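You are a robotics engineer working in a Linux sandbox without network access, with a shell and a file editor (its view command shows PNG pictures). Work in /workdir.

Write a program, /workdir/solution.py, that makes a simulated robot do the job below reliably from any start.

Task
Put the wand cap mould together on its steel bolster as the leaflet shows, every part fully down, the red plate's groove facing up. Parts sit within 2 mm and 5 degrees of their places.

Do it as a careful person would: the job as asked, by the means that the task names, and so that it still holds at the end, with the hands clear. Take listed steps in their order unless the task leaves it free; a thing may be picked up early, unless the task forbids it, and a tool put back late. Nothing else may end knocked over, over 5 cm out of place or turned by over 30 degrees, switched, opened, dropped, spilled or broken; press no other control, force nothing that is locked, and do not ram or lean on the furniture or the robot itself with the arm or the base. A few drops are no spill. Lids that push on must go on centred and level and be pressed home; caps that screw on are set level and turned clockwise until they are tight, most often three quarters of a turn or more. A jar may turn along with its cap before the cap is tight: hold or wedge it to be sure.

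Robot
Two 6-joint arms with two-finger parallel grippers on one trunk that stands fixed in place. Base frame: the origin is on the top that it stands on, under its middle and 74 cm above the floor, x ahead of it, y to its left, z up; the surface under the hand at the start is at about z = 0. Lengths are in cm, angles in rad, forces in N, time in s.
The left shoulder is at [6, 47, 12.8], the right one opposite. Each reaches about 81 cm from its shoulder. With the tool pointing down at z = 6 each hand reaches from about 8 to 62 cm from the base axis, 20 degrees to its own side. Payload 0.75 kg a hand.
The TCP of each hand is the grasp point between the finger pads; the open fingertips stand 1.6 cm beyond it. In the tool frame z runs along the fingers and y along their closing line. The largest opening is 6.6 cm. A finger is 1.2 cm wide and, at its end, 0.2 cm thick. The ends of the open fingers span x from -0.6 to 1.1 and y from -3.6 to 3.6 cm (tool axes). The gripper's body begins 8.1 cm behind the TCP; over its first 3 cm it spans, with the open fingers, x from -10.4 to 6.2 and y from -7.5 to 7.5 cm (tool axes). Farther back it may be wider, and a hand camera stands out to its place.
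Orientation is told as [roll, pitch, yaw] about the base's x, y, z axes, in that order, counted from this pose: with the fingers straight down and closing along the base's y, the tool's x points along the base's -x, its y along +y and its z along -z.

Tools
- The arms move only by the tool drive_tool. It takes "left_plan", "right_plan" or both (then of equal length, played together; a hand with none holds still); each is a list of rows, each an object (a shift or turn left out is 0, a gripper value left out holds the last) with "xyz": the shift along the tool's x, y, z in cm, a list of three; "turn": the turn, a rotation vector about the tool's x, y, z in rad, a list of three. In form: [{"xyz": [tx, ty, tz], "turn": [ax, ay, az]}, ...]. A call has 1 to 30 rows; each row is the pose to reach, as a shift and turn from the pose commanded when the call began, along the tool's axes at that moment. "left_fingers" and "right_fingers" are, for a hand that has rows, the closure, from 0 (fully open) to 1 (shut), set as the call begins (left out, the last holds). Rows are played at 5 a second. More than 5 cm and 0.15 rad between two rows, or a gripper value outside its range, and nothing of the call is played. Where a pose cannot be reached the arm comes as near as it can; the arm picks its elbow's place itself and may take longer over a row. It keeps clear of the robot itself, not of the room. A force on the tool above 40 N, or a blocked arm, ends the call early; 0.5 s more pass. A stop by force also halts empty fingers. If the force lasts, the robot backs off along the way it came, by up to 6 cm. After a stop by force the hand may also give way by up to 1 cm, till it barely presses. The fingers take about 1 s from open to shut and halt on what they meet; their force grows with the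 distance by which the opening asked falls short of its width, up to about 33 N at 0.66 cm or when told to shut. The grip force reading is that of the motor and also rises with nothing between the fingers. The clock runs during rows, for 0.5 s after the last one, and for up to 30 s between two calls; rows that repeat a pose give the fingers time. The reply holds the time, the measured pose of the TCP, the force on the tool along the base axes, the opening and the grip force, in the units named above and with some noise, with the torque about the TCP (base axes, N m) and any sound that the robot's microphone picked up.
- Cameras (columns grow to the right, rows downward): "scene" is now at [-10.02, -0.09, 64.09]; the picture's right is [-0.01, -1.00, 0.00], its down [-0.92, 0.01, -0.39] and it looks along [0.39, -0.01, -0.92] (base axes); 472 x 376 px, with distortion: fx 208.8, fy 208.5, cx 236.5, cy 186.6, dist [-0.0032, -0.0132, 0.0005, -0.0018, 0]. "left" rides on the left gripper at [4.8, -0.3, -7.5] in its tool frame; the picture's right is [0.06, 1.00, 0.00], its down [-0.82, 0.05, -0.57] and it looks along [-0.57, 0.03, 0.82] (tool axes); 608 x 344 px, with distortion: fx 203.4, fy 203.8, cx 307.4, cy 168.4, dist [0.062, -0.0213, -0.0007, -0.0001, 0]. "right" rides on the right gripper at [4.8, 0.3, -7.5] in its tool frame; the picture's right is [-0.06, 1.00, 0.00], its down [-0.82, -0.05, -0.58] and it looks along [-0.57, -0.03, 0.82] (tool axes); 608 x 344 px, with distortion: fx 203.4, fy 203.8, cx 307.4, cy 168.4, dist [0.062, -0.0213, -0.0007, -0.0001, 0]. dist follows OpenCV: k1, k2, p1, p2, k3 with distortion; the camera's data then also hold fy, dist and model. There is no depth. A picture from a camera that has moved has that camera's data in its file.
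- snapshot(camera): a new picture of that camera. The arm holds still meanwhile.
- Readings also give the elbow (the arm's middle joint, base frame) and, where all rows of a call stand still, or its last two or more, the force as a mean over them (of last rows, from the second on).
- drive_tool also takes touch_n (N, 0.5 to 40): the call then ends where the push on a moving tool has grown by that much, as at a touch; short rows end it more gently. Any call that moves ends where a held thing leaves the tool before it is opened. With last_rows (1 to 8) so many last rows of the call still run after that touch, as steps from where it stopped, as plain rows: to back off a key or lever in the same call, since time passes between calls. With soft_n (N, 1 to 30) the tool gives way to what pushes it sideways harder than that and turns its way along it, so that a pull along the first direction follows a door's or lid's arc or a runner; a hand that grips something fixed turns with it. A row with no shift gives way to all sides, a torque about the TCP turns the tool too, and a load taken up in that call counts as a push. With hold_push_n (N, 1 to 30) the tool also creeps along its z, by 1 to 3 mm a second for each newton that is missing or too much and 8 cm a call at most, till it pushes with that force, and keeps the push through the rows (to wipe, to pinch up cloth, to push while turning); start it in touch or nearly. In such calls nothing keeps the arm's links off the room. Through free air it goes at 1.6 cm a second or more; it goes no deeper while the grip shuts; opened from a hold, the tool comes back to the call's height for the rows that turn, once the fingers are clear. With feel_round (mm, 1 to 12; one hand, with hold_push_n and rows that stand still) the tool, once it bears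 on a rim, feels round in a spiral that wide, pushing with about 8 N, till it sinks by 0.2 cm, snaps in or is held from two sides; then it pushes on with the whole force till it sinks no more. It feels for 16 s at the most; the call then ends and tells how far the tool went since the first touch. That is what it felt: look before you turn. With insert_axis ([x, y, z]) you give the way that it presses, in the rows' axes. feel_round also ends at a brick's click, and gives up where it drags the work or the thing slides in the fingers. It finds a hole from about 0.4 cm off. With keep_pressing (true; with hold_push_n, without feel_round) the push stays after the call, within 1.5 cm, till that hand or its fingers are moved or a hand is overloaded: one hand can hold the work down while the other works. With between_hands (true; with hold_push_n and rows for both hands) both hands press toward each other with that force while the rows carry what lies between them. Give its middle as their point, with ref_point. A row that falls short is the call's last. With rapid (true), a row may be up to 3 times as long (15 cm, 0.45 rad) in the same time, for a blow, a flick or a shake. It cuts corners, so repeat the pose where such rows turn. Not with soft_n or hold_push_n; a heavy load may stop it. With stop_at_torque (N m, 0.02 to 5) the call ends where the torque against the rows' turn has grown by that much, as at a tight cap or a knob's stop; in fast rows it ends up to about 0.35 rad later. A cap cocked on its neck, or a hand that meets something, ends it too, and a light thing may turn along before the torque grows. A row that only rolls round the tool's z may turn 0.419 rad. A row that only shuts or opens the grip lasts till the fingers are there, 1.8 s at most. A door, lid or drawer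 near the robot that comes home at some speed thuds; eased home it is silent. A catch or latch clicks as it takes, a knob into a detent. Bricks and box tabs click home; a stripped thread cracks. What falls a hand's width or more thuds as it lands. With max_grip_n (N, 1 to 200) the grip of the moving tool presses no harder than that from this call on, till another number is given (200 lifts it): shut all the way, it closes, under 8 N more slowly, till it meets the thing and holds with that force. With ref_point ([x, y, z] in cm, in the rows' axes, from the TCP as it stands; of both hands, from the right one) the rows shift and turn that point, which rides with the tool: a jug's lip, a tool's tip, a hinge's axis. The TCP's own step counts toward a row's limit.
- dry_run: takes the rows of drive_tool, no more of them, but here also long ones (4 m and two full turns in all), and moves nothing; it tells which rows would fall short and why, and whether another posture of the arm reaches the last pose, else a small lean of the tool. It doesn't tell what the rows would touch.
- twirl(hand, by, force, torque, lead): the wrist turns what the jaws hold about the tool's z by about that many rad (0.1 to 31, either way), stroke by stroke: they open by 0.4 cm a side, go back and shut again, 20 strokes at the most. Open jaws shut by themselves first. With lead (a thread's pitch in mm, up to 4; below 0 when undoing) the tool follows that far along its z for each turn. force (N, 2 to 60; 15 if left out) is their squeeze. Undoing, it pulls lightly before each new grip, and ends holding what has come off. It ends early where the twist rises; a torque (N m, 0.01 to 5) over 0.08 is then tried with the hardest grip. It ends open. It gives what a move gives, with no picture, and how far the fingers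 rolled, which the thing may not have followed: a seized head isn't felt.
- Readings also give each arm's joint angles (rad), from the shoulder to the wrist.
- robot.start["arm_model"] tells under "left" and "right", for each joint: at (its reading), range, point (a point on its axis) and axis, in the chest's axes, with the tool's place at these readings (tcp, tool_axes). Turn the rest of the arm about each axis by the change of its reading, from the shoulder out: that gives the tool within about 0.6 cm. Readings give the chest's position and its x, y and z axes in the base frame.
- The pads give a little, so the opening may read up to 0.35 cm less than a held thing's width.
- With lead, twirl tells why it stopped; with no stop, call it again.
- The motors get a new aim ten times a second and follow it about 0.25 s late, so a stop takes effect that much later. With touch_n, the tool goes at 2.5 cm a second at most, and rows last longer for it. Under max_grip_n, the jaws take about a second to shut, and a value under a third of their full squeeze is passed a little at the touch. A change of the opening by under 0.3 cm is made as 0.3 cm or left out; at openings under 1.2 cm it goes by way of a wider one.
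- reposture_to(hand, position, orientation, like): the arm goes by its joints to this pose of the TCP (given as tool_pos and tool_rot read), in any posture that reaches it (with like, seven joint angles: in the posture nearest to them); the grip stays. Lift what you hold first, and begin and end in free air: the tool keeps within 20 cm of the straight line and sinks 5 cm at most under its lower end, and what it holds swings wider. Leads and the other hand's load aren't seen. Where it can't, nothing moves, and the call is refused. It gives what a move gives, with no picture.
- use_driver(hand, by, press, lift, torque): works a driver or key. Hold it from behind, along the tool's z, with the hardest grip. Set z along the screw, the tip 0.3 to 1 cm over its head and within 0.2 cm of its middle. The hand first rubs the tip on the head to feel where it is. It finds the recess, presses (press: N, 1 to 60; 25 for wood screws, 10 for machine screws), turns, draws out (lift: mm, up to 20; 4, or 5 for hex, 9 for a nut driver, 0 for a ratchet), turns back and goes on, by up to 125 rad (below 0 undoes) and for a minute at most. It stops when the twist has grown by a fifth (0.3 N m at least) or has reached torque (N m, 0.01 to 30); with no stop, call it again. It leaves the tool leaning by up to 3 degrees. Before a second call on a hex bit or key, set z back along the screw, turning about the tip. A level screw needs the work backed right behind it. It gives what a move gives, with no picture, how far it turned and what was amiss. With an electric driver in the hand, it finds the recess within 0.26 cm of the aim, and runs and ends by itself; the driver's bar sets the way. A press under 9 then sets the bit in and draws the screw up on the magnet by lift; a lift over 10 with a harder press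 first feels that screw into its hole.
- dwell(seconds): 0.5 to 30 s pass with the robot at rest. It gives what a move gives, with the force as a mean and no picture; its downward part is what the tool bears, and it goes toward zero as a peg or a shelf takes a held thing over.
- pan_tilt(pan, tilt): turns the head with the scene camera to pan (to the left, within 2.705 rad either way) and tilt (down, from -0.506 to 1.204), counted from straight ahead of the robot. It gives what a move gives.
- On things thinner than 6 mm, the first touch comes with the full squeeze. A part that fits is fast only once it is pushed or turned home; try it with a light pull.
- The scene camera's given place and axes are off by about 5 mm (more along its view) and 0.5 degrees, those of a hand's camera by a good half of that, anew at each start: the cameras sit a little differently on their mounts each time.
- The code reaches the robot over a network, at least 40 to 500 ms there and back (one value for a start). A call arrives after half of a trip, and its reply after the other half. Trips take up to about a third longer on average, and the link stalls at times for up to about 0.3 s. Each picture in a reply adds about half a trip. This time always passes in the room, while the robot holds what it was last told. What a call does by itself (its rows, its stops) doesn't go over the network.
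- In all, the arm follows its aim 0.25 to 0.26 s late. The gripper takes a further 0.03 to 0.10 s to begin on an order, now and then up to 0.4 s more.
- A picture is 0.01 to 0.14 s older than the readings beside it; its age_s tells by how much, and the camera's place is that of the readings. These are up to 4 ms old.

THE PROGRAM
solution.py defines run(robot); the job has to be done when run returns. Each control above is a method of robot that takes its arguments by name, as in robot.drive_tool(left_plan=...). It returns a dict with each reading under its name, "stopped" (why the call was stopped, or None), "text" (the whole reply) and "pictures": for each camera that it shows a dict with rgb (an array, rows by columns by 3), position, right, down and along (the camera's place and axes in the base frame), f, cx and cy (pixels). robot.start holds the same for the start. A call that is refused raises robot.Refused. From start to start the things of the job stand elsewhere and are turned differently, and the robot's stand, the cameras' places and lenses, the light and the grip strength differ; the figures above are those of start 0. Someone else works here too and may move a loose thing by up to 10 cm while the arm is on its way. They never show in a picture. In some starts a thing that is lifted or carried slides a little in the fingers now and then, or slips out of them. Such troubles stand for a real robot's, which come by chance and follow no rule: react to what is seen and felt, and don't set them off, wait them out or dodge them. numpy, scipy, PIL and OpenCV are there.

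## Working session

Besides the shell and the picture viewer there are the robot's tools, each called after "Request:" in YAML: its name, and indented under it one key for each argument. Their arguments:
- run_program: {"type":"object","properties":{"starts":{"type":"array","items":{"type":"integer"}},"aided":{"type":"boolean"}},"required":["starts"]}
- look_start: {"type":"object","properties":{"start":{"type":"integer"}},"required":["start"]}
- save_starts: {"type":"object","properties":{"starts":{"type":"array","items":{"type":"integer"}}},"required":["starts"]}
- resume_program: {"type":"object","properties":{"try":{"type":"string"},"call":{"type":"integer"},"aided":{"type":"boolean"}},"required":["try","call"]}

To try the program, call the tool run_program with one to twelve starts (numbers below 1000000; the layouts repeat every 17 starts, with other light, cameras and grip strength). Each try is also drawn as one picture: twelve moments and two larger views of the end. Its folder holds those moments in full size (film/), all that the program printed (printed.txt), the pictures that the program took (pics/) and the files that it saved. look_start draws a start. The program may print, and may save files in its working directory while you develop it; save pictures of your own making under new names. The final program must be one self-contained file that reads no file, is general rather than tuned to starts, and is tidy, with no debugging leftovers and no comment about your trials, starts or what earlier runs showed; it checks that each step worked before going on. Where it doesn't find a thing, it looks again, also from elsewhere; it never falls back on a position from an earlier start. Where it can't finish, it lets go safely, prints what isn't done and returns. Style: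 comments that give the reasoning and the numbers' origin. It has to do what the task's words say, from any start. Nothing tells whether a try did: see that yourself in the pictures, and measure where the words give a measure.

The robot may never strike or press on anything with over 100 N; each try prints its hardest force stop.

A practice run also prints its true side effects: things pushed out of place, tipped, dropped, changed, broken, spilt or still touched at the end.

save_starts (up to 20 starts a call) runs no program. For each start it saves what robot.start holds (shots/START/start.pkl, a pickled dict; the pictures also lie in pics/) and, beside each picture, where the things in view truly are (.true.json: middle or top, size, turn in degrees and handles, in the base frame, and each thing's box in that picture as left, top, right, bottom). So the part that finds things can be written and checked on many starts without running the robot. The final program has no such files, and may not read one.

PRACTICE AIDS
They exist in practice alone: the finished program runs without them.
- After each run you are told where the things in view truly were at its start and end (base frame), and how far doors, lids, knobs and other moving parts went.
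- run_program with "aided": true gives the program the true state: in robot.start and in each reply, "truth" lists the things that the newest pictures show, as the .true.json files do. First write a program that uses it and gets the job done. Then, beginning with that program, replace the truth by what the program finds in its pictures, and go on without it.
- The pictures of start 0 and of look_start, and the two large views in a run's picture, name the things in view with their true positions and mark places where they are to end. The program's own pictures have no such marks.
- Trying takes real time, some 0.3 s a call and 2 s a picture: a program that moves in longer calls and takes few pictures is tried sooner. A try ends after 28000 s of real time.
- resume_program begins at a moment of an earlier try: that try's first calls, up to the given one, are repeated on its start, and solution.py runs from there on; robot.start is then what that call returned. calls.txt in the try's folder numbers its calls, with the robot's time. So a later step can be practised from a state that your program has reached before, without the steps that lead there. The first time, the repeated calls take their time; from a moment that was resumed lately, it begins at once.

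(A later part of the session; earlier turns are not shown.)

```bash
cd /workdir && cat src/p2_vision.py
```

```text
# ----------------------------------------------------------------------------------------------
# Fitting shapes to the edges in a picture
# ----------------------------------------------------------------------------------------------

BORDER = 60         # the widest search, in pixels


def edge_directions(image):
    gx, gy = cv2.Sobel(image, -1, 1, 0) / 8, cv2.Sobel(image, -1, 0, 1) / 8
    field = np.dstack([(gx * gx - gy * gy).sum(2), 2 * (gx * gy).sum(2)])
    return field / (np.linalg.norm(field, axis=2, keepdims=True) + 0.03 ** 2)


def doubled(normals):
    """Directions as doubled angles, so that an edge counts the same whichever side is lighter."""
    return np.stack([normals[..., 0] ** 2 - normals[..., 1] ** 2, 2 * normals.prod(-1)], -1).astype(np.float32)


def camera_pose(picture):
    axes = np.c_[picture['right'], picture['down'], picture['along']]
    return frame(Rotation.from_matrix(axes).as_matrix(), picture['position'])


class View:
    """A picture with its camera, and the fingers that stand in it."""

    def __init__(self, picture, pose, fingers=()):
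        self.picture, self.rgb, self.pose, self.fingers = picture, picture['rgb'], pose, list(fingers)
        self.size = np.array(self.rgb.shape[1::-1])
        self.focus = np.array([picture['f'], picture.get('fy', picture['f'])])
        self.centre = np.array([picture['cx'], picture['cy']])
        self.lens = np.array(picture.get('dist', np.zeros(5)), float)
        self.explained = np.zeros(self.rgb.shape[:2], np.float32)       # 1 along the edges of known things

    @cached_property
    def log(self):
        """In logarithms an edge is as strong in the shade as in the light; the 25 keeps grain down."""
        return cv2.GaussianBlur(np.log(self.rgb.astype(np.float32) + 25), (0, 0), 0.7)

    @cached_property
    def directions(self):
        """Per pixel, the direction of the edge there as a doubled angle, weighted by its clarity."""
        return edge_directions(self.log)

    @cached_property
    def soft_directions(self):
        return np.pad(cv2.GaussianBlur(self.directions, (0, 0), 1.3), ((BORDER, BORDER), (BORDER, BORDER), (0, 0)))

    @cached_property
    def tones(self):
        """The tone of each pixel.  The mat is told by its green."""
        L = np.log(cv2.GaussianBlur(self.rgb.astype(np.float32), (0, 0), 0.7) + 5)
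        tones = np.dstack([L.mean(2), L[..., 0] - L[..., 1], L[..., 2] - L[..., 1]])
        green = (tones[..., 0] > 3.5) & (tones[..., 1] < -0.25) & (np.abs(tones[..., 2] + 0.22) < 0.2)
        return tones - (np.median(tones[green], axis=0) if green.mean() > 0.01 else np.float32([4.7, -0.46, -0.17]))

    def shift_by(self, T):
        self.pose, self.fingers = T @ self.pose, [(solid, T @ pose) for solid, pose in self.fingers]

    def likeness(self, tone):
        """How like the tone each pixel is, from 0 to 1.  Strong colours scatter more."""
        scatter = np.float32([0.4] + [0.08 + 0.2 * math.hypot(tone[1] - 0.44, tone[2] - 0.14)] * 2)
        return np.exp(-0.5 * (((self.tones - np.float32(tone)) / scatter) ** 2).sum(2))

    def silhouette(self, bodies):
        mask = np.zeros(self.rgb.shape[:2], np.uint8)
        for solid, pose in bodies:
            corners = moved(pose, solid.corners)
            if moved(inverse(self.pose), corners)[:, 2].min() > 1:
                cv2.fillConvexPoly(mask, cv2.convexHull(self.pixels(corners).round().astype(np.int32)), 1)
        return mask > 0

    def pixels(self, points):
        P = moved(inverse(self.pose), points)
        depth = np.maximum(P[..., 2], 1e-3)
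        x, y = P[..., 0] / depth, P[..., 1] / depth
        k1, k2, p1, p2, k3 = self.lens
        r = np.minimum(x * x + y * y, 3.3)      # beyond the picture's corners the polynomial folds back
        return np.stack([x * k + 2 * p1 * x * y + p2 * (r + 2 * x * x),
                         y * k + 2 * p2 * x * y + p1 * (r + 2 * y * y)], -1) * self.focus + self.centre

    def ground(self, pixels, height):
        """The points at the given height that the pixels show."""
        flat = ((np.array(pixels, float) - self.centre) / self.focus).reshape(-1, 1, 2)
        flat = cv2.undistortPoints(flat, np.eye(3), self.lens).reshape(-1, 2)
        rays = np.c_[flat, np.ones(len(flat))] @ self.pose[:3, :3].T
        return self.pose[:3, 3] + rays * ((height - self.pose[2, 3]) / np.minimum(rays[:, 2:], -1e-3))

    def inside(self, pixels):
        return ((pixels > 3) & (pixels < self.size - 4)).all(-1)

    def sample(self, image, pixels):
        grid = pixels.reshape(-1, pixels.shape[-2], 2).astype(np.float32)
        values = cv2.remap(image, grid, None, cv2.INTER_LINEAR, borderMode=cv2.BORDER_REPLICATE)
        return values.reshape(pixels.shape[:-1] + image.shape[2:])

    def visible(self, points, others, own=()):
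        """Which points are in the picture and hidden neither by their own thing nor by another."""
        seen, eye = self.inside(self.pixels(points)), self.pose[:3, 3]
        middle = points.mean(0)
        way, wide = middle - eye, np.linalg.norm(points - middle, axis=1).max()
        for bodies, margin in ((own, -0.03), (others, 0.08), (self.fingers, 0.12)):
            for solid, pose in bodies:
                centre = moved(pose, solid.middle) - eye
                if seen.any() and length(centre - way * min(1, max(0, centre @ way / (way @ way)))) < solid.radius + wide + 0.2:
                    back = inverse(pose)
                    seen[seen] = ~solid.hides(moved(back, eye), moved(back, points[seen]), margin)
        return seen

    def edges(self, shape, pose, others):
        """The shape's edge points that this view can see, in the shape's own frame."""
        found = []
        for part, place, own in shape.parts:
            edges = part.edges(moved(inverse(pose @ place), self.pose[:3, 3]))
            edges = np.c_[moved(place, edges[:, :3]), edges[:, 3:] @ place[:3, :3].T]
            own = [(solid, pose @ where) for solid, where in own]
            found.append(edges[self.visible(moved(pose, edges[:, :3]), others, own)])
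        return np.vstack(found)

    def trace(self, edges, pose, offsets=0):
        """Where edge points fall in the picture, and the unit normals of the edges there."""
        at = self.pixels(moved(pose, edges[:, :3]) + offsets)
        along = unit(self.pixels(moved(pose, edges[:, :3] + 0.01 * edges[:, 3:]) + offsets) - at)
        return at, along[..., ::-1] * (1, -1)

    def nearest_edges(self, at, normals, reach):
        """Along each normal: how far the likeliest edge is, and how clear it is (0 to 1)."""
        steps = np.arange(-reach - 1, reach + 1.01, 0.5)
        points = at[:, None] + steps[:, None] * normals[:, None]
        along = normals[:, None, ::-1] * (1, -1)
        profile = sum(self.sample(self.log, points + k * along) for k in (-1, 0, 1)) / 3
        slope = np.linalg.norm(profile[:, 2:] - profile[:, :-2], axis=2)
        peak = (slope[:, 1:-1] >= slope[:, :-2]) & (slope[:, 1:-1] > slope[:, 2:])
        merit = peak * np.sqrt(slope[:, 1:-1]) * np.exp(-0.85 * (steps[2:-2] / reach) ** 2)
        best, rows = merit.argmax(1), np.arange(len(at))
        a, b, c = (slope[rows, best + k] for k in range(3))
        distance = steps[best + 2] + 0.25 * (a - c) / np.minimum(a - 2 * b + c, -1e-6)
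        return distance, np.clip(b / 0.08, 0, 1) * peak.any(1)

    def best_shift(self, at, normals, reach):
        """The shift of the picture, up to reach pixels, at which most edge points find an edge."""
        total, n = 0, 2 * reach + 1
        for (x, y), direction in zip(np.round(at).astype(int) + BORDER - reach, doubled(normals)):
            total = total + self.soft_directions[y:y + n, x:x + n] @ direction
        y, x = np.unravel_index(total.argmax(), total.shape)
        return total.max() / (len(at) + 20), np.array([x, y]) - reach

    def knots(self):
        """Pixels round which edges run in all directions, as they do round a small part."""
        field = self.directions * (1 - cv2.dilate(self.silhouette(self.fingers).astype(np.uint8), np.ones((9, 9))))[..., None]
        mixed = cv2.GaussianBlur(np.linalg.norm(field, axis=2), (0, 0), 6) - np.linalg.norm(cv2.GaussianBlur(field, (0, 0), 6), axis=2)
        return np.argwhere((mixed == cv2.dilate(mixed, np.ones((17, 17)))) & (mixed > 0.33))[:, ::-1]

    def agreement(self, shape, pose, others):
        """How well the picture's edges run along those of a turned part: weighted sums, and their
        weights, for its two ends and two sides.  Rims within its outline are faint and count less."""
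        edges = self.edges(shape, pose, others)
        if len(edges) < 25:
            return np.zeros((2, 4))
        eye = moved(inverse(pose), self.pose[:3, 3])
        within = np.any([solid.hides(eye, 2 * edges[:, :3] - eye, -0.07) for solid in shape.solids], axis=0)
        at, normals = self.trace(edges, pose)
        foot, top = self.pixels(moved(pose, [(0, 0, 0), (0, 0, shape.height)]))
        outward = normals * np.sign(((at - (foot + top) / 2) * normals).sum(1, keepdims=True))
        quarters = np.round((np.arctan2(*outward.T) - math.atan2(*(top - foot))) / (math.pi / 2)).astype(int) % 4
        at = at[None] + self.best_shift(at, normals, 4)[1]
        weights = np.where(within, 0.3, 1) * (1 - self.sample(self.explained, at)[0])
        agree = (self.sample(self.directions, at)[0] * doubled(normals)).sum(1)
        return np.array([np.bincount(quarters, weights * agree, 4), np.bincount(quarters, weights, 4)])


class Fit:
    """A pose found in pictures.  support is the share of the visible edge points that lie on an
    edge; information is the inverse covariance that the pictures alone give the pose."""

    def __init__(self, pose, support=0.0, count=0, information=np.zeros((6, 6))):
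        self.pose, self.support, self.count, self.information = pose, support, count, information


# Edge points scatter by 0.3 px, but neighbours share their errors: each is counted as 1 px.
def pull(targets, pose, expected, stiffness, tolerance):
    """Moves the pose till its edge points lie on their targets, tied to the expected pose."""
    for _ in range(3):
        information, force = np.zeros((6, 6)), np.zeros(6)
        for view, points, goals, normals, weights in targets:
            at = view.pixels(moved(pose, points))
            misses = ((goals - at) * normals).sum(1)
            nudged = view.pixels(moved(pose, points + 1e-3 * np.eye(3)[:, None]))
            slopes = ((nudged - at) * normals).sum(2).T / 1e-3
            J = np.c_[slopes, np.cross(points, slopes)]
            w = weights / (1 + (misses / tolerance) ** 2)
            information += J.T @ (J * w[:, None])
            force += J.T @ (w * misses)
        force += stiffness @ step_of(inverse(pose) @ expected)
        pose = pose @ motion(np.linalg.solve(information + stiffness, force))
    return pose, information


def spread(deviations, about=np.eye(4)):
    """The stiffness that ties a pose to its expectation, from the standard deviations of its
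    shifts along, and turns about, the axes of a frame within the shape."""
    back = about[:3, :3].T
    lever = np.block([[back, back @ np.cross(np.eye(3), about[:3, 3]).T], [np.zeros((3, 3)), back]])
    return lever.T @ np.diag(np.array(deviations, float) ** -2) @ lever


def fit(views, shape, expected, stiffness, others=(), reaches=(4, 3, 2, 1.5), start=None):
    """Fits the shape to the edges within reach of where it is expected."""
    pose = expected if start is None else start
    result = Fit(pose)
    for k, reach in enumerate(reaches):
        if k < 3:
            seen = [(view, view.edges(shape, pose, others)) for view in views]
            seen = [(view, edges) for view, edges in seen if len(edges) >= 8]
        if not seen:
            return Fit(expected)
        targets = []
        for view, edges in seen:
            at, normals = view.trace(edges, pose)
            distance, clarity = view.nearest_edges(at, normals, reach)
            targets.append((view, edges[:, :3], at + distance[:, None] * normals, normals, clarity))
        pose, information = pull(targets, pose, expected, stiffness, reach / 3)
        hits = np.concatenate([clarity * (np.abs(((goals - view.pixels(moved(pose, points))) * normals).sum(1)) < 0.8)
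                               for view, points, goals, normals, clarity in targets])
        result = Fit(pose, hits.mean(), len(hits), information)
    return result


def search(view, shape, expected, stiffness, others, reach, variants=(np.eye(4),)):
    """Like fit, for a shape that may be up to reach pixels from where it is expected."""
    best = None
    for variant in variants:
        pose = expected @ variant
        edges = view.edges(shape, pose, others)
        if len(edges) >= 8:
            at, normals = view.trace(edges, pose)
            score, offset = view.best_shift(at, normals, reach)
            if best is None or score > best[0]:
                best = score, pose, (view, edges[:, :3], at + offset, normals, np.ones(len(at)))
    if best is None:
        return Fit(expected)
    start = pull([best[2]], best[1], expected, stiffness, 1e3)[0]
    return fit([view], shape, expected, stiffness, others, (6, 4, 3, 2, 1.5) if reach > 20 else (4, 3, 2, 1.5), start)


def scan(view, shape, likeness, attitude, yaws):
    """The place and yaw, anywhere on the table, at which a slab best matches in colour and edges."""
    places = np.array(list(itertools.product(np.arange(2, 66, 0.5), np.arange(-58, 58, 0.5), [0])))

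    def colour(points, places):
        return view.sample(likeness, view.pixels(points + places[:, None])).mean(1)

    near = cv2.dilate(cv2.blur(likeness, (3, 3)), np.ones((13, 13), np.uint8))
    middles = view.sample(near, view.pixels(moved(attitude, (0, 0, shape.height)) + places[:, None]))[:, 0]
    places = places[middles >= 0.5 * middles.max()]
    best = 0.0, np.eye(4)
    for pose in (turn('z', yaw) @ attitude for yaw in yaws):
        colours = colour(moved(pose, shape.face), places) - 0.7 * colour(moved(pose, shape.outer), places)
        few = np.argsort(-colours)[:150]
        at, normals = view.trace(shape.outline[::len(shape.outline) // 90], pose, places[few, None])
        scores = colours[few] + (view.sample(view.soft_directions, at + BORDER) * doubled(normals)).sum(2).mean(1)
        best = max(best, (scores.max(), shift(*places[few[scores.argmax()]]) @ pose), key=lambda option: option[0])
    return best
```

```bash
cd /workdir && cat src/p3_arm.py src/p4_world.py
```

```text
# ----------------------------------------------------------------------------------------------
# The arms
# ----------------------------------------------------------------------------------------------

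# Links and joint ranges as in robot.start["arm_model"]: waist, shoulder, elbow, forearm roll,
# wrist pitch, tool roll.  The upper arm is bent by BEND at the elbow.  The ranges leave room
# for the joints' lag and keep away from the stretched elbow and wrist; past a waist angle of
# 1.35, dry_run reports that the arm would meet the robot's body.
UPPER_ARM, FOREARM, HAND, BEND = 30.594, 30.0, 20.0, 0.1974
LOWEST = np.array([-1.3, -1.6, 0.45, -2.4, 0.2, -3.0])
HIGHEST = np.array([1.335, 1.18, 2.95, 2.4, 2.15, 3.0])
DOWN = frame(np.diag([-1.0, 1.0, -1.0]))        # the tool's axes at roll = pitch = yaw = 0

# The joints are springs with friction.  Measured from commands against readings: stiffness in
# N m / rad, half the dead band in rad, and how far the arm's own weight pulls each joint, in rad
# for each kg m that it bears.
STIFFNESS = np.array([100, 115, 200, 33, 67, 60])
DEAD_BAND = np.array([0.003, 0.010, 0.007, 0.003, 0.004, 0.004])
DEAD_BAND_GROWTH = np.array([0, 0.013, 0.002, 0, 0, 0])
DROOP = np.array([0, 0.032, 0, 0.05, 0.05, 0])
# How far each kind of error may be expected to go: the joints' zeros (rad), the give of shoulder,
# elbow and wrist that the motors do not see (rad / kg m), the arm's foot, and the camera's mount.
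ERROR_SIZES = np.array([0.04] * 6 + [0.03, 0.06, 0.2] + [0.3] * 3 + [0.01] * 3 + [0.03] * 3 + [0.004] * 3)


def tool_at(x, y, z, yaw=0.0, lean=0.0):
    """A tool pose; a positive lean puts the wrist toward the hand camera's side."""
    return lying_at(x, y, z, yaw) @ turn('y', -lean) @ DOWN


def leeway(q):
    """How far the joints are from the nearest end of their ranges."""
    return min((q - LOWEST).min(), (HIGHEST - q).min())


def twists_about(T):
    """The six small motions along and about the axes of T, as rows (velocity at the origin, spin)."""
    axes = T[:3, :3].T
    return np.block([[axes, np.zeros((3, 3))], [np.cross(T[:3, 3], axes), axes]])


class Arm:
    """One arm: its kinematics, its calibration, and a driver that makes up for the joints' lag."""

    def __init__(self, robot, side):
        self.robot, self.side = robot, side
        self.mirror = -1 if side == 'left' else 1
        self.shoulder = shift(6, -47 * self.mirror, 12.8)
        self.errors = np.zeros(len(ERROR_SIZES))
        self.load = 0.0
        self.held, self.grip = None, None       # the thing in the fingers and its pose in the tool frame
        self.read(robot.start)
        self.picture = picture = robot.start['pictures'][side]
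        self.told_mount = inverse(self.chain(self.q)[-1]) @ camera_pose(picture)
        self.mount = self.told_mount
        self.find_mount(picture)
        # For each joint: the estimated offset of its command and its dead band, and their covariance.
        self.slack = np.c_[np.zeros(6), DEAD_BAND]
        self.doubt = np.array([np.diag([0.005, 0.002]) ** 2] * 6)
        self.heading = np.zeros(6)
        self.aim = self.q + 0.6 * self.lag(self.q, self.heading)       # friction holds part of the droop

    def find_mount(self, picture):
        """The camera sits some millimetres off its nominal place; the open fingers show by how much."""
        found = search(View(picture, self.told_mount), FingerEdges(), np.eye(4), spread([0.3] * 3 + [0.003] * 3, self.told_mount),
                       (), 22, [shift(z=z) for z in (-0.5, 0, 0.5)])
        self.mount_found = found.support > 0.85
        if self.mount_found:
            self.mount = inverse(found.pose) @ self.told_mount

    # Kinematics

    def chain(self, q):
        """The frames of the six joints and of the tool, for ideal links."""
        waist = self.shoulder @ turn('z', self.mirror * q[0])
        upper = waist @ turn('y', q[1] + BEND)
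        elbow = upper @ shift(z=UPPER_ARM) @ turn('y', q[2] - BEND)
        forearm = elbow @ shift(z=FOREARM) @ turn('z', self.mirror * q[3])
        wrist = forearm @ turn('y', q[4])
        tool = wrist @ shift(z=HAND) @ turn('z', self.mirror * q[5])
        return waist, upper, elbow, forearm, wrist, tool

    def unchain(self, tool):
        """The joint angles that put the ideal tool there, or as near as the stretched arm gets."""
        x, y, z = tool[:3, 3] - tool[:3, 2] * HAND - self.shoulder[:3, 3]
        cosine = (x * x + y * y + z * z - UPPER_ARM ** 2 - FOREARM ** 2) / (2 * UPPER_ARM * FOREARM)
        waist, knee = math.atan2(y, x), math.acos(min(1.0, max(-1.0, cosine)))
        upper = math.atan2(math.hypot(x, y), z) - math.atan2(FOREARM * math.sin(knee), UPPER_ARM + FOREARM * math.cos(knee))
        M = (turn('z', waist) @ turn('y', upper + knee))[:3, :3].T @ tool[:3, :3]
        return np.array([self.mirror * waist, upper - BEND, knee + BEND, self.mirror * math.atan2(M[1, 2], M[0, 2]),
                         math.acos(min(1.0, max(-1.0, M[2, 2]))), self.mirror * math.atan2(M[2, 1], -M[2, 0])])

    def moments(self, q, load):
        """The kg m that gravity puts on each joint: of the arm's own weight, and of the load."""
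        upper, fore = math.sin(q[1] + BEND), math.sin(q[1] + q[2])
        hand = fore * math.cos(q[4]) + math.cos(q[1] + q[2]) * math.sin(q[4]) * math.cos(q[3])
        roll, pitch = fore * math.sin(q[4]) * -math.sin(q[3]), hand
        own = np.array([0, 0.63 * upper + 0.35 * fore + 0.09 * hand, 0.35 * fore + 0.09 * hand, 0.09 * roll, 0.09 * pitch, 0])
        return own, load * np.array([0, 0.31 * upper + 0.3 * fore + 0.21 * hand, 0.3 * fore + 0.21 * hand, 0.21 * roll, 0.21 * pitch, 0])

    def true_angles(self, q, load):
        angles = q + self.errors[:6]
        angles[[1, 2, 4]] += self.errors[6:9] * sum(self.moments(q, load))[[1, 2, 4]]
        return angles

    def foot(self):
        return self.shoulder @ motion(self.errors[9:15]) @ inverse(self.shoulder)

    def tool(self, q=None):
        """Where the tool truly is at these readings."""
        return self.foot() @ self.chain(self.true_angles(self.q if q is None else q, self.load))[-1]

    def angles_for(self, tool, load=None):
        """The readings at which the tool truly is there."""
        load = self.load if load is None else load
        q = wanted = self.unchain(inverse(self.foot()) @ tool)
        for _ in range(2):
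            q = q + wanted - self.true_angles(q, load)
        return q

    def joint_twists(self, frames):
        spins = np.array([T[:3, k] for T, k in zip(frames, (2, 1, 1, 2, 1, 2))])
        spins[[0, 3, 5]] *= self.mirror
        return np.c_[np.cross([T[:3, 3] for T in frames], spins), spins]

    def firmness(self):
        """The N with which a blocked tool presses for each cm that it is commanded further down:
        about 10 over the mould, but 50 near the shoulder.  The 2.2 is from the force readings."""
        frames = self.chain(self.q)
        twists = self.joint_twists(frames)
        levers = (twists[:, :3] + np.cross(twists[:, 3:], frames[-1][:3, 3])) / 100
        return 2.2 * np.linalg.inv(levers.T @ (levers / STIFFNESS[:, None]))[2, 2] / 100

    def camera(self, q, load):
        """Where the camera truly is, and the twist that each of the errors gives it."""
        frames = self.foot() @ self.chain(self.true_angles(q, load))
        tips = frames[-1] @ shift(z=TIP)
        joints = self.joint_twists(frames)
        give = joints[[1, 2, 4]] * sum(self.moments(q, load))[[1, 2, 4], None]
        pose = tips @ motion(self.errors[15:]) @ shift(z=-TIP) @ self.mount
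        return pose, np.vstack([joints, give, twists_about(self.shoulder), twists_about(tips)])

    def look(self):
        picture = self.robot.snapshot(camera=self.side)['pictures'][self.side]
        if not self.mount_found and self.opening > OPEN - 0.05:
            self.find_mount(picture)
        self.q = self.unchain(camera_pose(picture) @ inverse(self.told_mount))
        return self.view_of(picture)

    def view_of(self, picture):
        note('look', self.side, self.q, self.load, self.opening, self.errors.copy(), self.mount)
        return View(picture, self.camera(self.q, self.load)[0], finger_bodies(self.tool(), self.opening))

    def preview(self, q):
        """The view that the hand would have at these readings; only its geometry counts."""
        return View(self.picture, self.camera(q, self.load)[0], finger_bodies(self.tool(q), self.opening))

    # Driving

    def read(self, reply):
        rotation = Rotation.from_euler('xyz', reply[self.side + '_tool_rot']).as_matrix()
        self.q = self.unchain(frame(rotation, reply[self.side + '_tool_pos']) @ DOWN)
        self.opening, self.posture = reply[self.side + '_gripper_width'], reply[self.side + '_joint angles']

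    def lag(self, q, heading):
        """How far the command has to lead each joint at q to move it along its heading."""
        own, load = self.moments(q, self.load)
        band = self.slack[:, 1] + DEAD_BAND_GROWTH * np.abs(own + load)
        return self.slack[:, 0] + heading * band - DROOP * own - 9.8 * load / STIFFNESS

    def plan_of(self, aims):
        back = inverse(self.chain(self.aim)[-1])
        rows, spin = [], np.zeros(3)
        for aim in aims:
            step = step_of(back @ self.chain(aim)[-1])
            # Past half a turn the rotation vector has to grow on rather than flip.
            spin = min(step[3:], step[3:] - 2 * math.pi * unit(step[3:]), key=lambda v: length(v - spin))
            rows.append({'xyz': step[:3].tolist(), 'turn': spin.tolist()})
        return {self.side + '_plan': rows}

    def can_follow(self, path):
        """Asks the robot whether the path keeps clear of its own body and its other arm."""
        path = [path[k] for k in np.unique(np.linspace(0, len(path) - 1, 24).round().astype(int))]
        reply = self.robot.dry_run(**self.plan_of([q + self.lag(q, 0) for q in path]))
        return not any('fall short' in key for key in reply)

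    def send(self, aims, **options):
        """Plays the commanded joint angles as rows, in steps of under 5 cm and 0.15 rad."""
        rows, last = [], self.aim
        for aim in aims:
            step = step_of(inverse(self.chain(last)[-1]) @ self.chain(aim)[-1])
            count = int(max(length(step[:3]) / 4.5, length(step[3:]) / 0.13)) + 1
            rows += list(np.linspace(last, aim, count + 1)[1:])
            last = aim
        for k in range(0, len(rows), 22):       # 22 rows turn by less than half a turn
            reply = self.robot.drive_tool(**self.plan_of(rows[k:k + 22]), **options)
            self.read(reply)
            self.aim = rows[k:k + 22][-1]
            short = [str(reply[key]) for key in reply if 'out of reach' in key]
            if reply['stopped'] or short:
                # The robot has dropped the rest of the rows and commands about where it stands.
                self.aim, self.heading = self.q.copy(), np.zeros(6)
                self.doubt[:, 0, 0] += 0.005 ** 2
                raise Trouble(f"the {self.side} arm was stopped: {reply['stopped'] or short[0]}")

    def anchor(self):
        """Rows count from the last command, which no reading tells.  Only reposture_to takes an
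        absolute pose, so it is used, in free air and on the spot, to make that command known."""
        self.heading, self.slack[:, 0] = np.zeros(6), 0
        self.aim = self.q + self.lag(self.q, self.heading)
        pose = self.chain(self.aim)[-1] @ DOWN
        self.read(self.robot.reposture_to(hand=self.side, position=pose[:3, 3].tolist(), like=list(self.posture),
                                          orientation=Rotation.from_matrix(pose[:3, :3]).as_euler('xyz').tolist()))
        self.doubt = np.array([np.diag([0.003, 0.002]) ** 2] * 6)

    def follow(self, path, free=True):
        """Takes the joints along a path of readings.  A joint that need not move keeps its command,
        so that friction holds it.  In free air, what a joint misses corrects the model of its lag."""
        start, at, aims = self.q, self.q, []
        used = np.zeros(6, bool)
        for goal in path:
            moves = np.abs(goal - at) > 0.0007
            heading = np.where(moves, np.sign(goal - at), self.heading)
            if not aims and (heading != self.heading).any():
                aims.append(np.where(moves, at + self.lag(at, 0.8 * heading), self.aim))    # takes up the slack
            self.heading, at, used = heading, np.where(moves, goal, at), used | moves
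            aims.append(np.where(used, at + self.lag(at, heading), self.aim))
        self.send(aims + aims[-1:])
        note('follow', self.side, start, at, self.q, self.aim, self.heading, self.slack.copy(), self.load, free)
        travel = np.abs(self.q - start)
        for j in np.flatnonzero(used & free):
            miss = at[j] - self.q[j] + 0.001 * self.heading[j] * (travel[j] < 0.0004)
            self.doubt[j] += np.diag([0.0007 ** 2 + min(0.01 * travel.max(), 0.003) ** 2, 0.0002 ** 2])
            H = np.array([1, self.heading[j]])
            gain = self.doubt[j] @ H / (H @ self.doubt[j] @ H + min(0.0015 + 0.02 * travel[j], 0.004) ** 2)
            self.slack[j] += gain * np.clip(miss, -0.015, 0.015)
            self.doubt[j] -= np.outer(gain, H @ self.doubt[j])

    def move(self, tool, pitch=1.0, free=True):
        """Takes the tool straight there, slowing down toward the end."""
        here = self.tool()
        step = step_of(inverse(here) @ tool)
        count = int(max(length(step[:3]) / pitch, length(step[3:]) / 0.05)) + 2
        shares = np.sin(np.linspace(0, math.pi / 2, count + 1)[1:])
        self.follow([self.angles_for(here @ motion(step * share)) for share in shares], free)

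    def step_down(self, tool, free=True):
        """One short step.  The shoulder never goes back: crossing its dead band, which is worth
        2 cm at the tool, would upset the other joints."""
        q = self.angles_for(tool)
        if self.heading[1] > 0 and q[1] - self.q[1] > -0.012:
            q[1] = max(q[1], self.q[1])
        self.follow([q], free)

    def take(self, thing):
        """Notes the thing as held.  The pads have centred it and turned it parallel to themselves."""
        grip = inverse(self.tool()) @ thing.pose
        across = unit(np.array([0, 1, 0]) - grip[1, 2] * grip[:3, 2]) if thing.shape.round else grip[:3, 1] * np.sign(grip[1, 1])
        grip = shift(*PINCH) @ motion(np.r_[0, 0, 0, np.cross(across, (0, 1, 0))]) @ shift(*-PINCH) @ grip
        self.held, self.grip = thing, shift(y=-grip[1, 3]) @ grip

    def carried(self, q=None):
        return [(solid, self.tool(q) @ self.grip) for solid in self.held.shape.solids] if self.held else []

    def holds(self):
        """The pads give, so the opening reads up to 0.35 cm less than the held thing's width."""
        return self.held is not None and self.opening > self.held.shape.width - 0.45

    def set_fingers(self, opening):
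        rows = 3 + round(4 * abs(opening - self.opening) / OPEN)
        self.send([self.aim] * rows, **{self.side + '_fingers': float(np.clip(1 - opening / OPEN, 0, 1))})


# ----------------------------------------------------------------------------------------------
# Calibration
# ----------------------------------------------------------------------------------------------

class Calibration:
    """Finds the arms' errors and the places of the flat things that best explain all sightings."""

    def __init__(self, arms):
        self.arms, self.sightings = list(arms), []
        self.marks = {}         # thing -> the Thing that stands for it where it lay when it was sighted

    def count(self, arm):
        return sum(sighting[0] is arm for sighting in self.sightings)

    def add(self, arm, view, thing, found):
        mark = self.marks.setdefault(thing, Thing(thing.shape, thing.pose))
        # No single picture is trusted beyond 0.3 mm and 0.1 degrees: the model is no better.
        covariance = np.linalg.inv(found.information + 1e-3 * np.eye(6)) + np.diag([0.03] * 3 + [0.002] * 3) ** 2
        self.sightings.append((arm, arm.q, arm.load, mark, inverse(view.pose) @ found.pose, np.linalg.inv(covariance)))

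    def forget(self, thing):
        self.marks.pop(thing, None)

    def solve(self):
        marks = list(dict.fromkeys(sighting[3] for sighting in self.sightings))
        n = len(ERROR_SIZES)
        first = n * len(self.arms)
        for _ in range(3):
            H = np.diag(np.r_[np.tile(ERROR_SIZES, len(self.arms)), np.tile([1.0, 1.0, 0.05], len(marks))] ** -2)
            g = np.r_[np.concatenate([-arm.errors / ERROR_SIZES ** 2 for arm in self.arms]), np.zeros(3 * len(marks))]
            for k, (arm, q, load, mark, seen, weight) in enumerate(self.sightings):
                camera, twists = arm.camera(q, load)
                pose = camera @ seen
                miss = step_of(inverse(pose) @ mark.pose)
                J = np.zeros((6, len(g)))
                a, m = n * self.arms.index(arm), first + 3 * marks.index(mark)
                J[:3, a:a + n] = ((twists[:, :3] + np.cross(twists[:, 3:], pose[:3, 3])) @ pose[:3, :3]).T
                J[3:, a:a + n] = (twists[:, 3:] @ pose[:3, :3]).T
                J[[0, 1, 5], [m, m + 1, m + 2]] = -1
                weight = weight / math.sqrt(1 + miss @ weight @ miss / 12)      # a wrong fit must not rule
                H += J.T @ weight @ J
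                g += J.T @ weight @ miss
            step = np.linalg.solve(H, g)
            for k, arm in enumerate(self.arms):
                arm.errors += step[n * k:n * k + n]
            for mark, (x, y, yaw) in zip(marks, step[first:].reshape(-1, 3)):
                mark.pose = mark.pose @ lying_at(x, y, 0, yaw)
        for thing, mark in self.marks.items():
            thing.pose = mark.pose
```

```bash
cd /workdir && cat src/p5_plan.py
```

```text
# ----------------------------------------------------------------------------------------------
# Planning: what stands in the way, how to get somewhere, where to look from, how to grip
# ----------------------------------------------------------------------------------------------

TABLE = (block((-60, 120), (-120, 120), (-5, 0)), np.eye(4))
# The trunk with its foot, and round each shoulder the room that the robot's guard keeps free.
ROBOT = [(drum([(6, 0), (6, 2), (3.5, 3), (3.5, 60)]), np.eye(4))] + [
    (drum([(10.5, 0), (10.5, 17)]), shift(6, y)) for y in (-47, 47)]
FOREARM_SKIN = np.vstack([circle(0, 0, -z, 3.2, 8)[:, :3] for z in np.arange(-3, 16, 2.0)])
HOVER = 4.5         # the open hand takes its last look this far above its grip


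def opening_for(shape):
    return min(OPEN, shape.width + 1.4)


def hand_hold(shape, around, lean, deeper=0.0):
    """The tool's pose in the frame of the shape that it grips."""
    return tool_at(0, 0, shape.hold, around, lean) @ shift(*-PINCH) @ shift(z=deeper)


class Planner:
    def __init__(self, robot):
        self.arms = [Arm(robot, 'right'), Arm(robot, 'left')]
        self.things = []
        self.screens = []       # bodies that stand in the way but are never fitted

    def bodies(self, *but):
        held = [arm.held for arm in self.arms]
        return [body for thing in self.things if thing not in but and thing not in held for body in thing.bodies()]

    def hand_points(self, arm, q, opening, grip=None, shape=None):
        frames = arm.foot() @ arm.chain(arm.true_angles(q, arm.load))
        skin = [PALM_SKIN, finger_skin(opening)] + ([] if grip is None else [moved(grip, shape.skin)])
        return np.vstack([moved(frames[-1], np.vstack(skin)), moved(frames[3], FOREARM_SKIN)])

    def room(self, arm, q, opening, *but):
        """The empty hand's clearance at these joint angles."""
        return clearance(self.hand_points(arm, q, opening), self.bodies(*but) + self.screens + ROBOT + [TABLE])

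    # Travelling

    def routes(self, arm, goal):
        """Joint paths to the goal that keep clear of things, the lowest and shortest first:
        straight up, across, and straight down."""
        bodies = self.bodies() + self.screens + [TABLE]

        def points(q):
            return self.hand_points(arm, q, arm.opening, arm.grip, arm.held and arm.held.shape)

        def raised(q, height):
            rise = max(0.0, height - points(q)[:, 2].min())
            above = arm.angles_for(shift(z=rise) @ arm.tool(q))
            return above if leeway(above) > 0 else q - (0, rise / 50, 0, 0, 0, 0)

        def leg(a, b):
            count = max(np.abs(b - a).max() / 0.09, length((arm.tool(a) - arm.tool(b))[:3, 3]) / 2.5)
            shares = (1 - np.cos(np.linspace(0, math.pi, int(1.3 * count) + 3)[1:])) / 2
            return [a + (b - a) * share for share in shares] if count > 0.05 else []

        def clear(path, room):
            return all(clearance(P, bodies) > room and clearance(P, ROBOT) > -0.5 for P in map(points, path[::2]))

        end = arm.angles_for(goal)
        leaving, arriving = (min(1.8, 0.7 * clearance(points(q), bodies) - 0.1) for q in (arm.q, end))
        if length((arm.tool() - goal)[:3, 3]) < 9 and np.abs(end - arm.q).max() < 0.7:
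            if clear(leg(arm.q, end), min(leaving, arriving)):
                yield leg(arm.q, end) + [end]
        # A loose part that has not been seen stands 4.5 cm high at most, so crossings stay above that.
        for height, inward in (6.5, 0), (10, 0), (10, 0.5), (14, 0), (14, 1), (20, 1):
            a, b = raised(arm.q, height), raised(end, height)
            middle = raised((a + b) / 2 + inward * np.array([0, -0.35, 0.5, 0, -0.15, 0]), height)
            across = leg(a, b) if length(middle - (a + b) / 2) < 0.02 else leg(a, middle) + leg(middle, b)
            if leeway(middle) > -0.01 and clear(across, 1.8) and clear(leg(arm.q, a), leaving) and clear(leg(b, end), arriving):
                yield leg(arm.q, a) + across + leg(b, end) + [end]

    def in_the_way(self, arm):
        return length((arm.tool() - self.rest(arm))[:3, 3]) > 6

    def travel(self, arm, goal):
        for other in self.arms:
            if other is not arm and self.in_the_way(other):
                self.drive(other, self.rest(other))
        self.drive(arm, goal)

    def park(self):
        for arm in self.arms:
            if self.in_the_way(arm):
                self.drive(arm, self.rest(arm))

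    def drive(self, arm, goal):
        for path in itertools.islice(self.routes(arm, goal), 3):
            if arm.can_follow(path):
                return arm.follow(path)
        raise NoWay(f'no clear way for the {arm.side} arm')

    @staticmethod
    def rest(arm):
        """Where an arm waits, out of the other's way and of the scene camera's view of the table."""
        return tool_at(24, -56 * arm.mirror, 22, -0.4 * arm.mirror)

    # Looking

    def vantage(self, arm, point, distance, slant, bearing, around):
        """A tool pose from which the camera sees the point, that far off and about that far from
        straight above, and much of the points around it.  bearing is the wanted way to the camera."""
        options = []
        # The fingers cover the sides of the picture's lower half.
        rays = unit(np.array([(0, -0.1, 1), (0, -0.42, 1), (-0.55, -0.4, 1), (0.55, -0.4, 1)])) @ arm.mount[:3, :3].T
        for yaw, lean, ray in itertools.product(np.arange(-180, 180, 20) * DEG, np.array([-30, -18, -5, 10, 25]) * DEG, rays):
            tool = tool_at(0, 0, 0, yaw, lean)
            way = tool[:3, :3] @ ray
            tool[:3, 3] = point - distance * way - tool[:3, :3] @ arm.mount[:3, 3]
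            q = arm.angles_for(tool)
            if leeway(q) > 0.03:
                cost = 6 * abs(math.acos(-way[2]) - slant) + 1.5 * unit(way[:2]) @ bearing + 2 * max(0, 0.9 - q[2])
                options.append((cost + 0.4 * np.abs(q - arm.q).max() - 5 * arm.preview(q).visible(around, ()).mean(), tool, q))
        for cost, tool, q in sorted(options, key=lambda option: option[0]):
            points = self.hand_points(arm, q, arm.opening)
            if points[:, 2].min() > 5.5 and clearance(points, self.bodies() + self.screens + ROBOT) > 1.6:
                return tool
        raise NoWay(f'the {arm.side} hand has no place to look from')

    # Gripping

    def reach_cost(self, arm, thing, tool, opening, rise, margin=0.15):
        """What speaks against bringing the hand straight down to this pose; None if it cannot be.
        Plans are made with more margin than is asked when they are carried out."""
        low, high = arm.angles_for(tool), arm.angles_for(shift(z=rise) @ tool)
        if min(leeway(low), leeway(high)) < 0.2 * margin - 0.02 or abs(low[5] - high[5]) > 1:
            return None
        if self.room(arm, low, opening, thing) < margin - 0.07:
            return None
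        # The fingertips end just above what the thing rests on; what counts is the room beside them.
        room = min(self.room(arm, low + (high - low) * up / rise, opening, thing) for up in (0.8, 0.5 * rise, rise))
        if room < margin:
            return None
        return (3 * max(0, 0.9 - room) + 2 * max(0, 1.15 - min(low[2], high[2]))
                + 2 * max(0, 0.2 - min(leeway(low), leeway(high))) + 0.05 * abs(low[5]))

    def picks(self, arm, thing, lean):
        """The cheapest way to grip the thing at this lean to its axis, as (cost, hand_hold)."""
        shape, found = thing.shape, []
        level = math.atan2(thing.pose[2, 1], thing.pose[2, 0])      # turned so, the fingers close level
        for around in level + np.arange(0, 360, 15) * DEG if shape.round else (0, math.pi):
            for deeper in (0, -0.2, -0.4, -0.55):
                hold = hand_hold(shape, around, lean, deeper)
                tool = thing.pose @ hold
                if tool[2, 2] > -0.58 or abs(tool[2, 1]) > (0.4 if shape is RING else 0.13):
                    break
                cost = self.reach_cost(arm, thing, tool, opening_for(shape), HOVER)
                if cost is not None:
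                    found.append((cost - 2 * deeper + 3 * abs(tool[2, 1]), hold))
                    break
                if leeway(arm.angles_for(tool)) < 0.01:
                    break
        return min(found, key=lambda option: option[0], default=None)

    def puts(self, arm, thing, grip, goal, rise, margin=0.15):
        """The cheapest of the goal's equal turns about its axis, as (cost, pose)."""
        shape, found = thing.shape, []
        turns = np.arange(0, 360, 15) * DEG if shape.round else (0, math.pi)
        for pose in (goal @ turn('z', angle) for angle in turns):
            tool = pose @ inverse(grip)
            if tool[2, 2] < -0.58 and abs(tool[2, 1]) < 0.2:
                # A part may be let go a little above its place, where the fingers would touch down first.
                lift = max(0.0, goal[2, 3] + shape.sunk + 0.2 - moved(tool, FINGER_TIP[:2])[:, 2].min())
                cost = self.reach_cost(arm, thing, shift(z=lift) @ tool, min(OPEN, shape.width + 0.9), max(rise - lift, 2), margin)
                if cost is not None:
                    found.append((cost, pose))
        return min(found, key=lambda option: option[0], default=None)

    def transfer(self, thing, goal, rise):
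        """The best (arm, hand_hold) that takes the thing from where it is to the goal, or None."""
        found = []
        upright = tilt_of(thing.pose) < 50 * DEG and tilt_of(goal) < 50 * DEG
        # From -12 degrees the camera sees a held part from nearly above, and still sees its lower
        # end.  The flat ring shows how it is tilted only to a slanting look.
        best = 8 if thing.shape is RING else -12
        leans = sorted((-44, -35, -27, -20, -12, -4, 8, 16, 26, 36, 45), key=lambda lean: abs(lean - best)) if upright else range(-175, 180, 5)
        for arm, lean in itertools.product(self.arms, np.array(leans) * DEG):
            cost = 1.5 * abs(lean - best * DEG) * upright + 0.01 * length((thing.pose - arm.shoulder)[:2, 3])
            if found and cost > min(option[0] for option in found):
                continue
            pick = self.picks(arm, thing, lean)
            put = pick and self.puts(arm, thing, inverse(pick[1]), goal, rise)
            if put:
                found.append((cost + pick[0] + put[0], arm, pick[1]))
        return min(found, key=lambda option: option[0])[1:] if found else None
```

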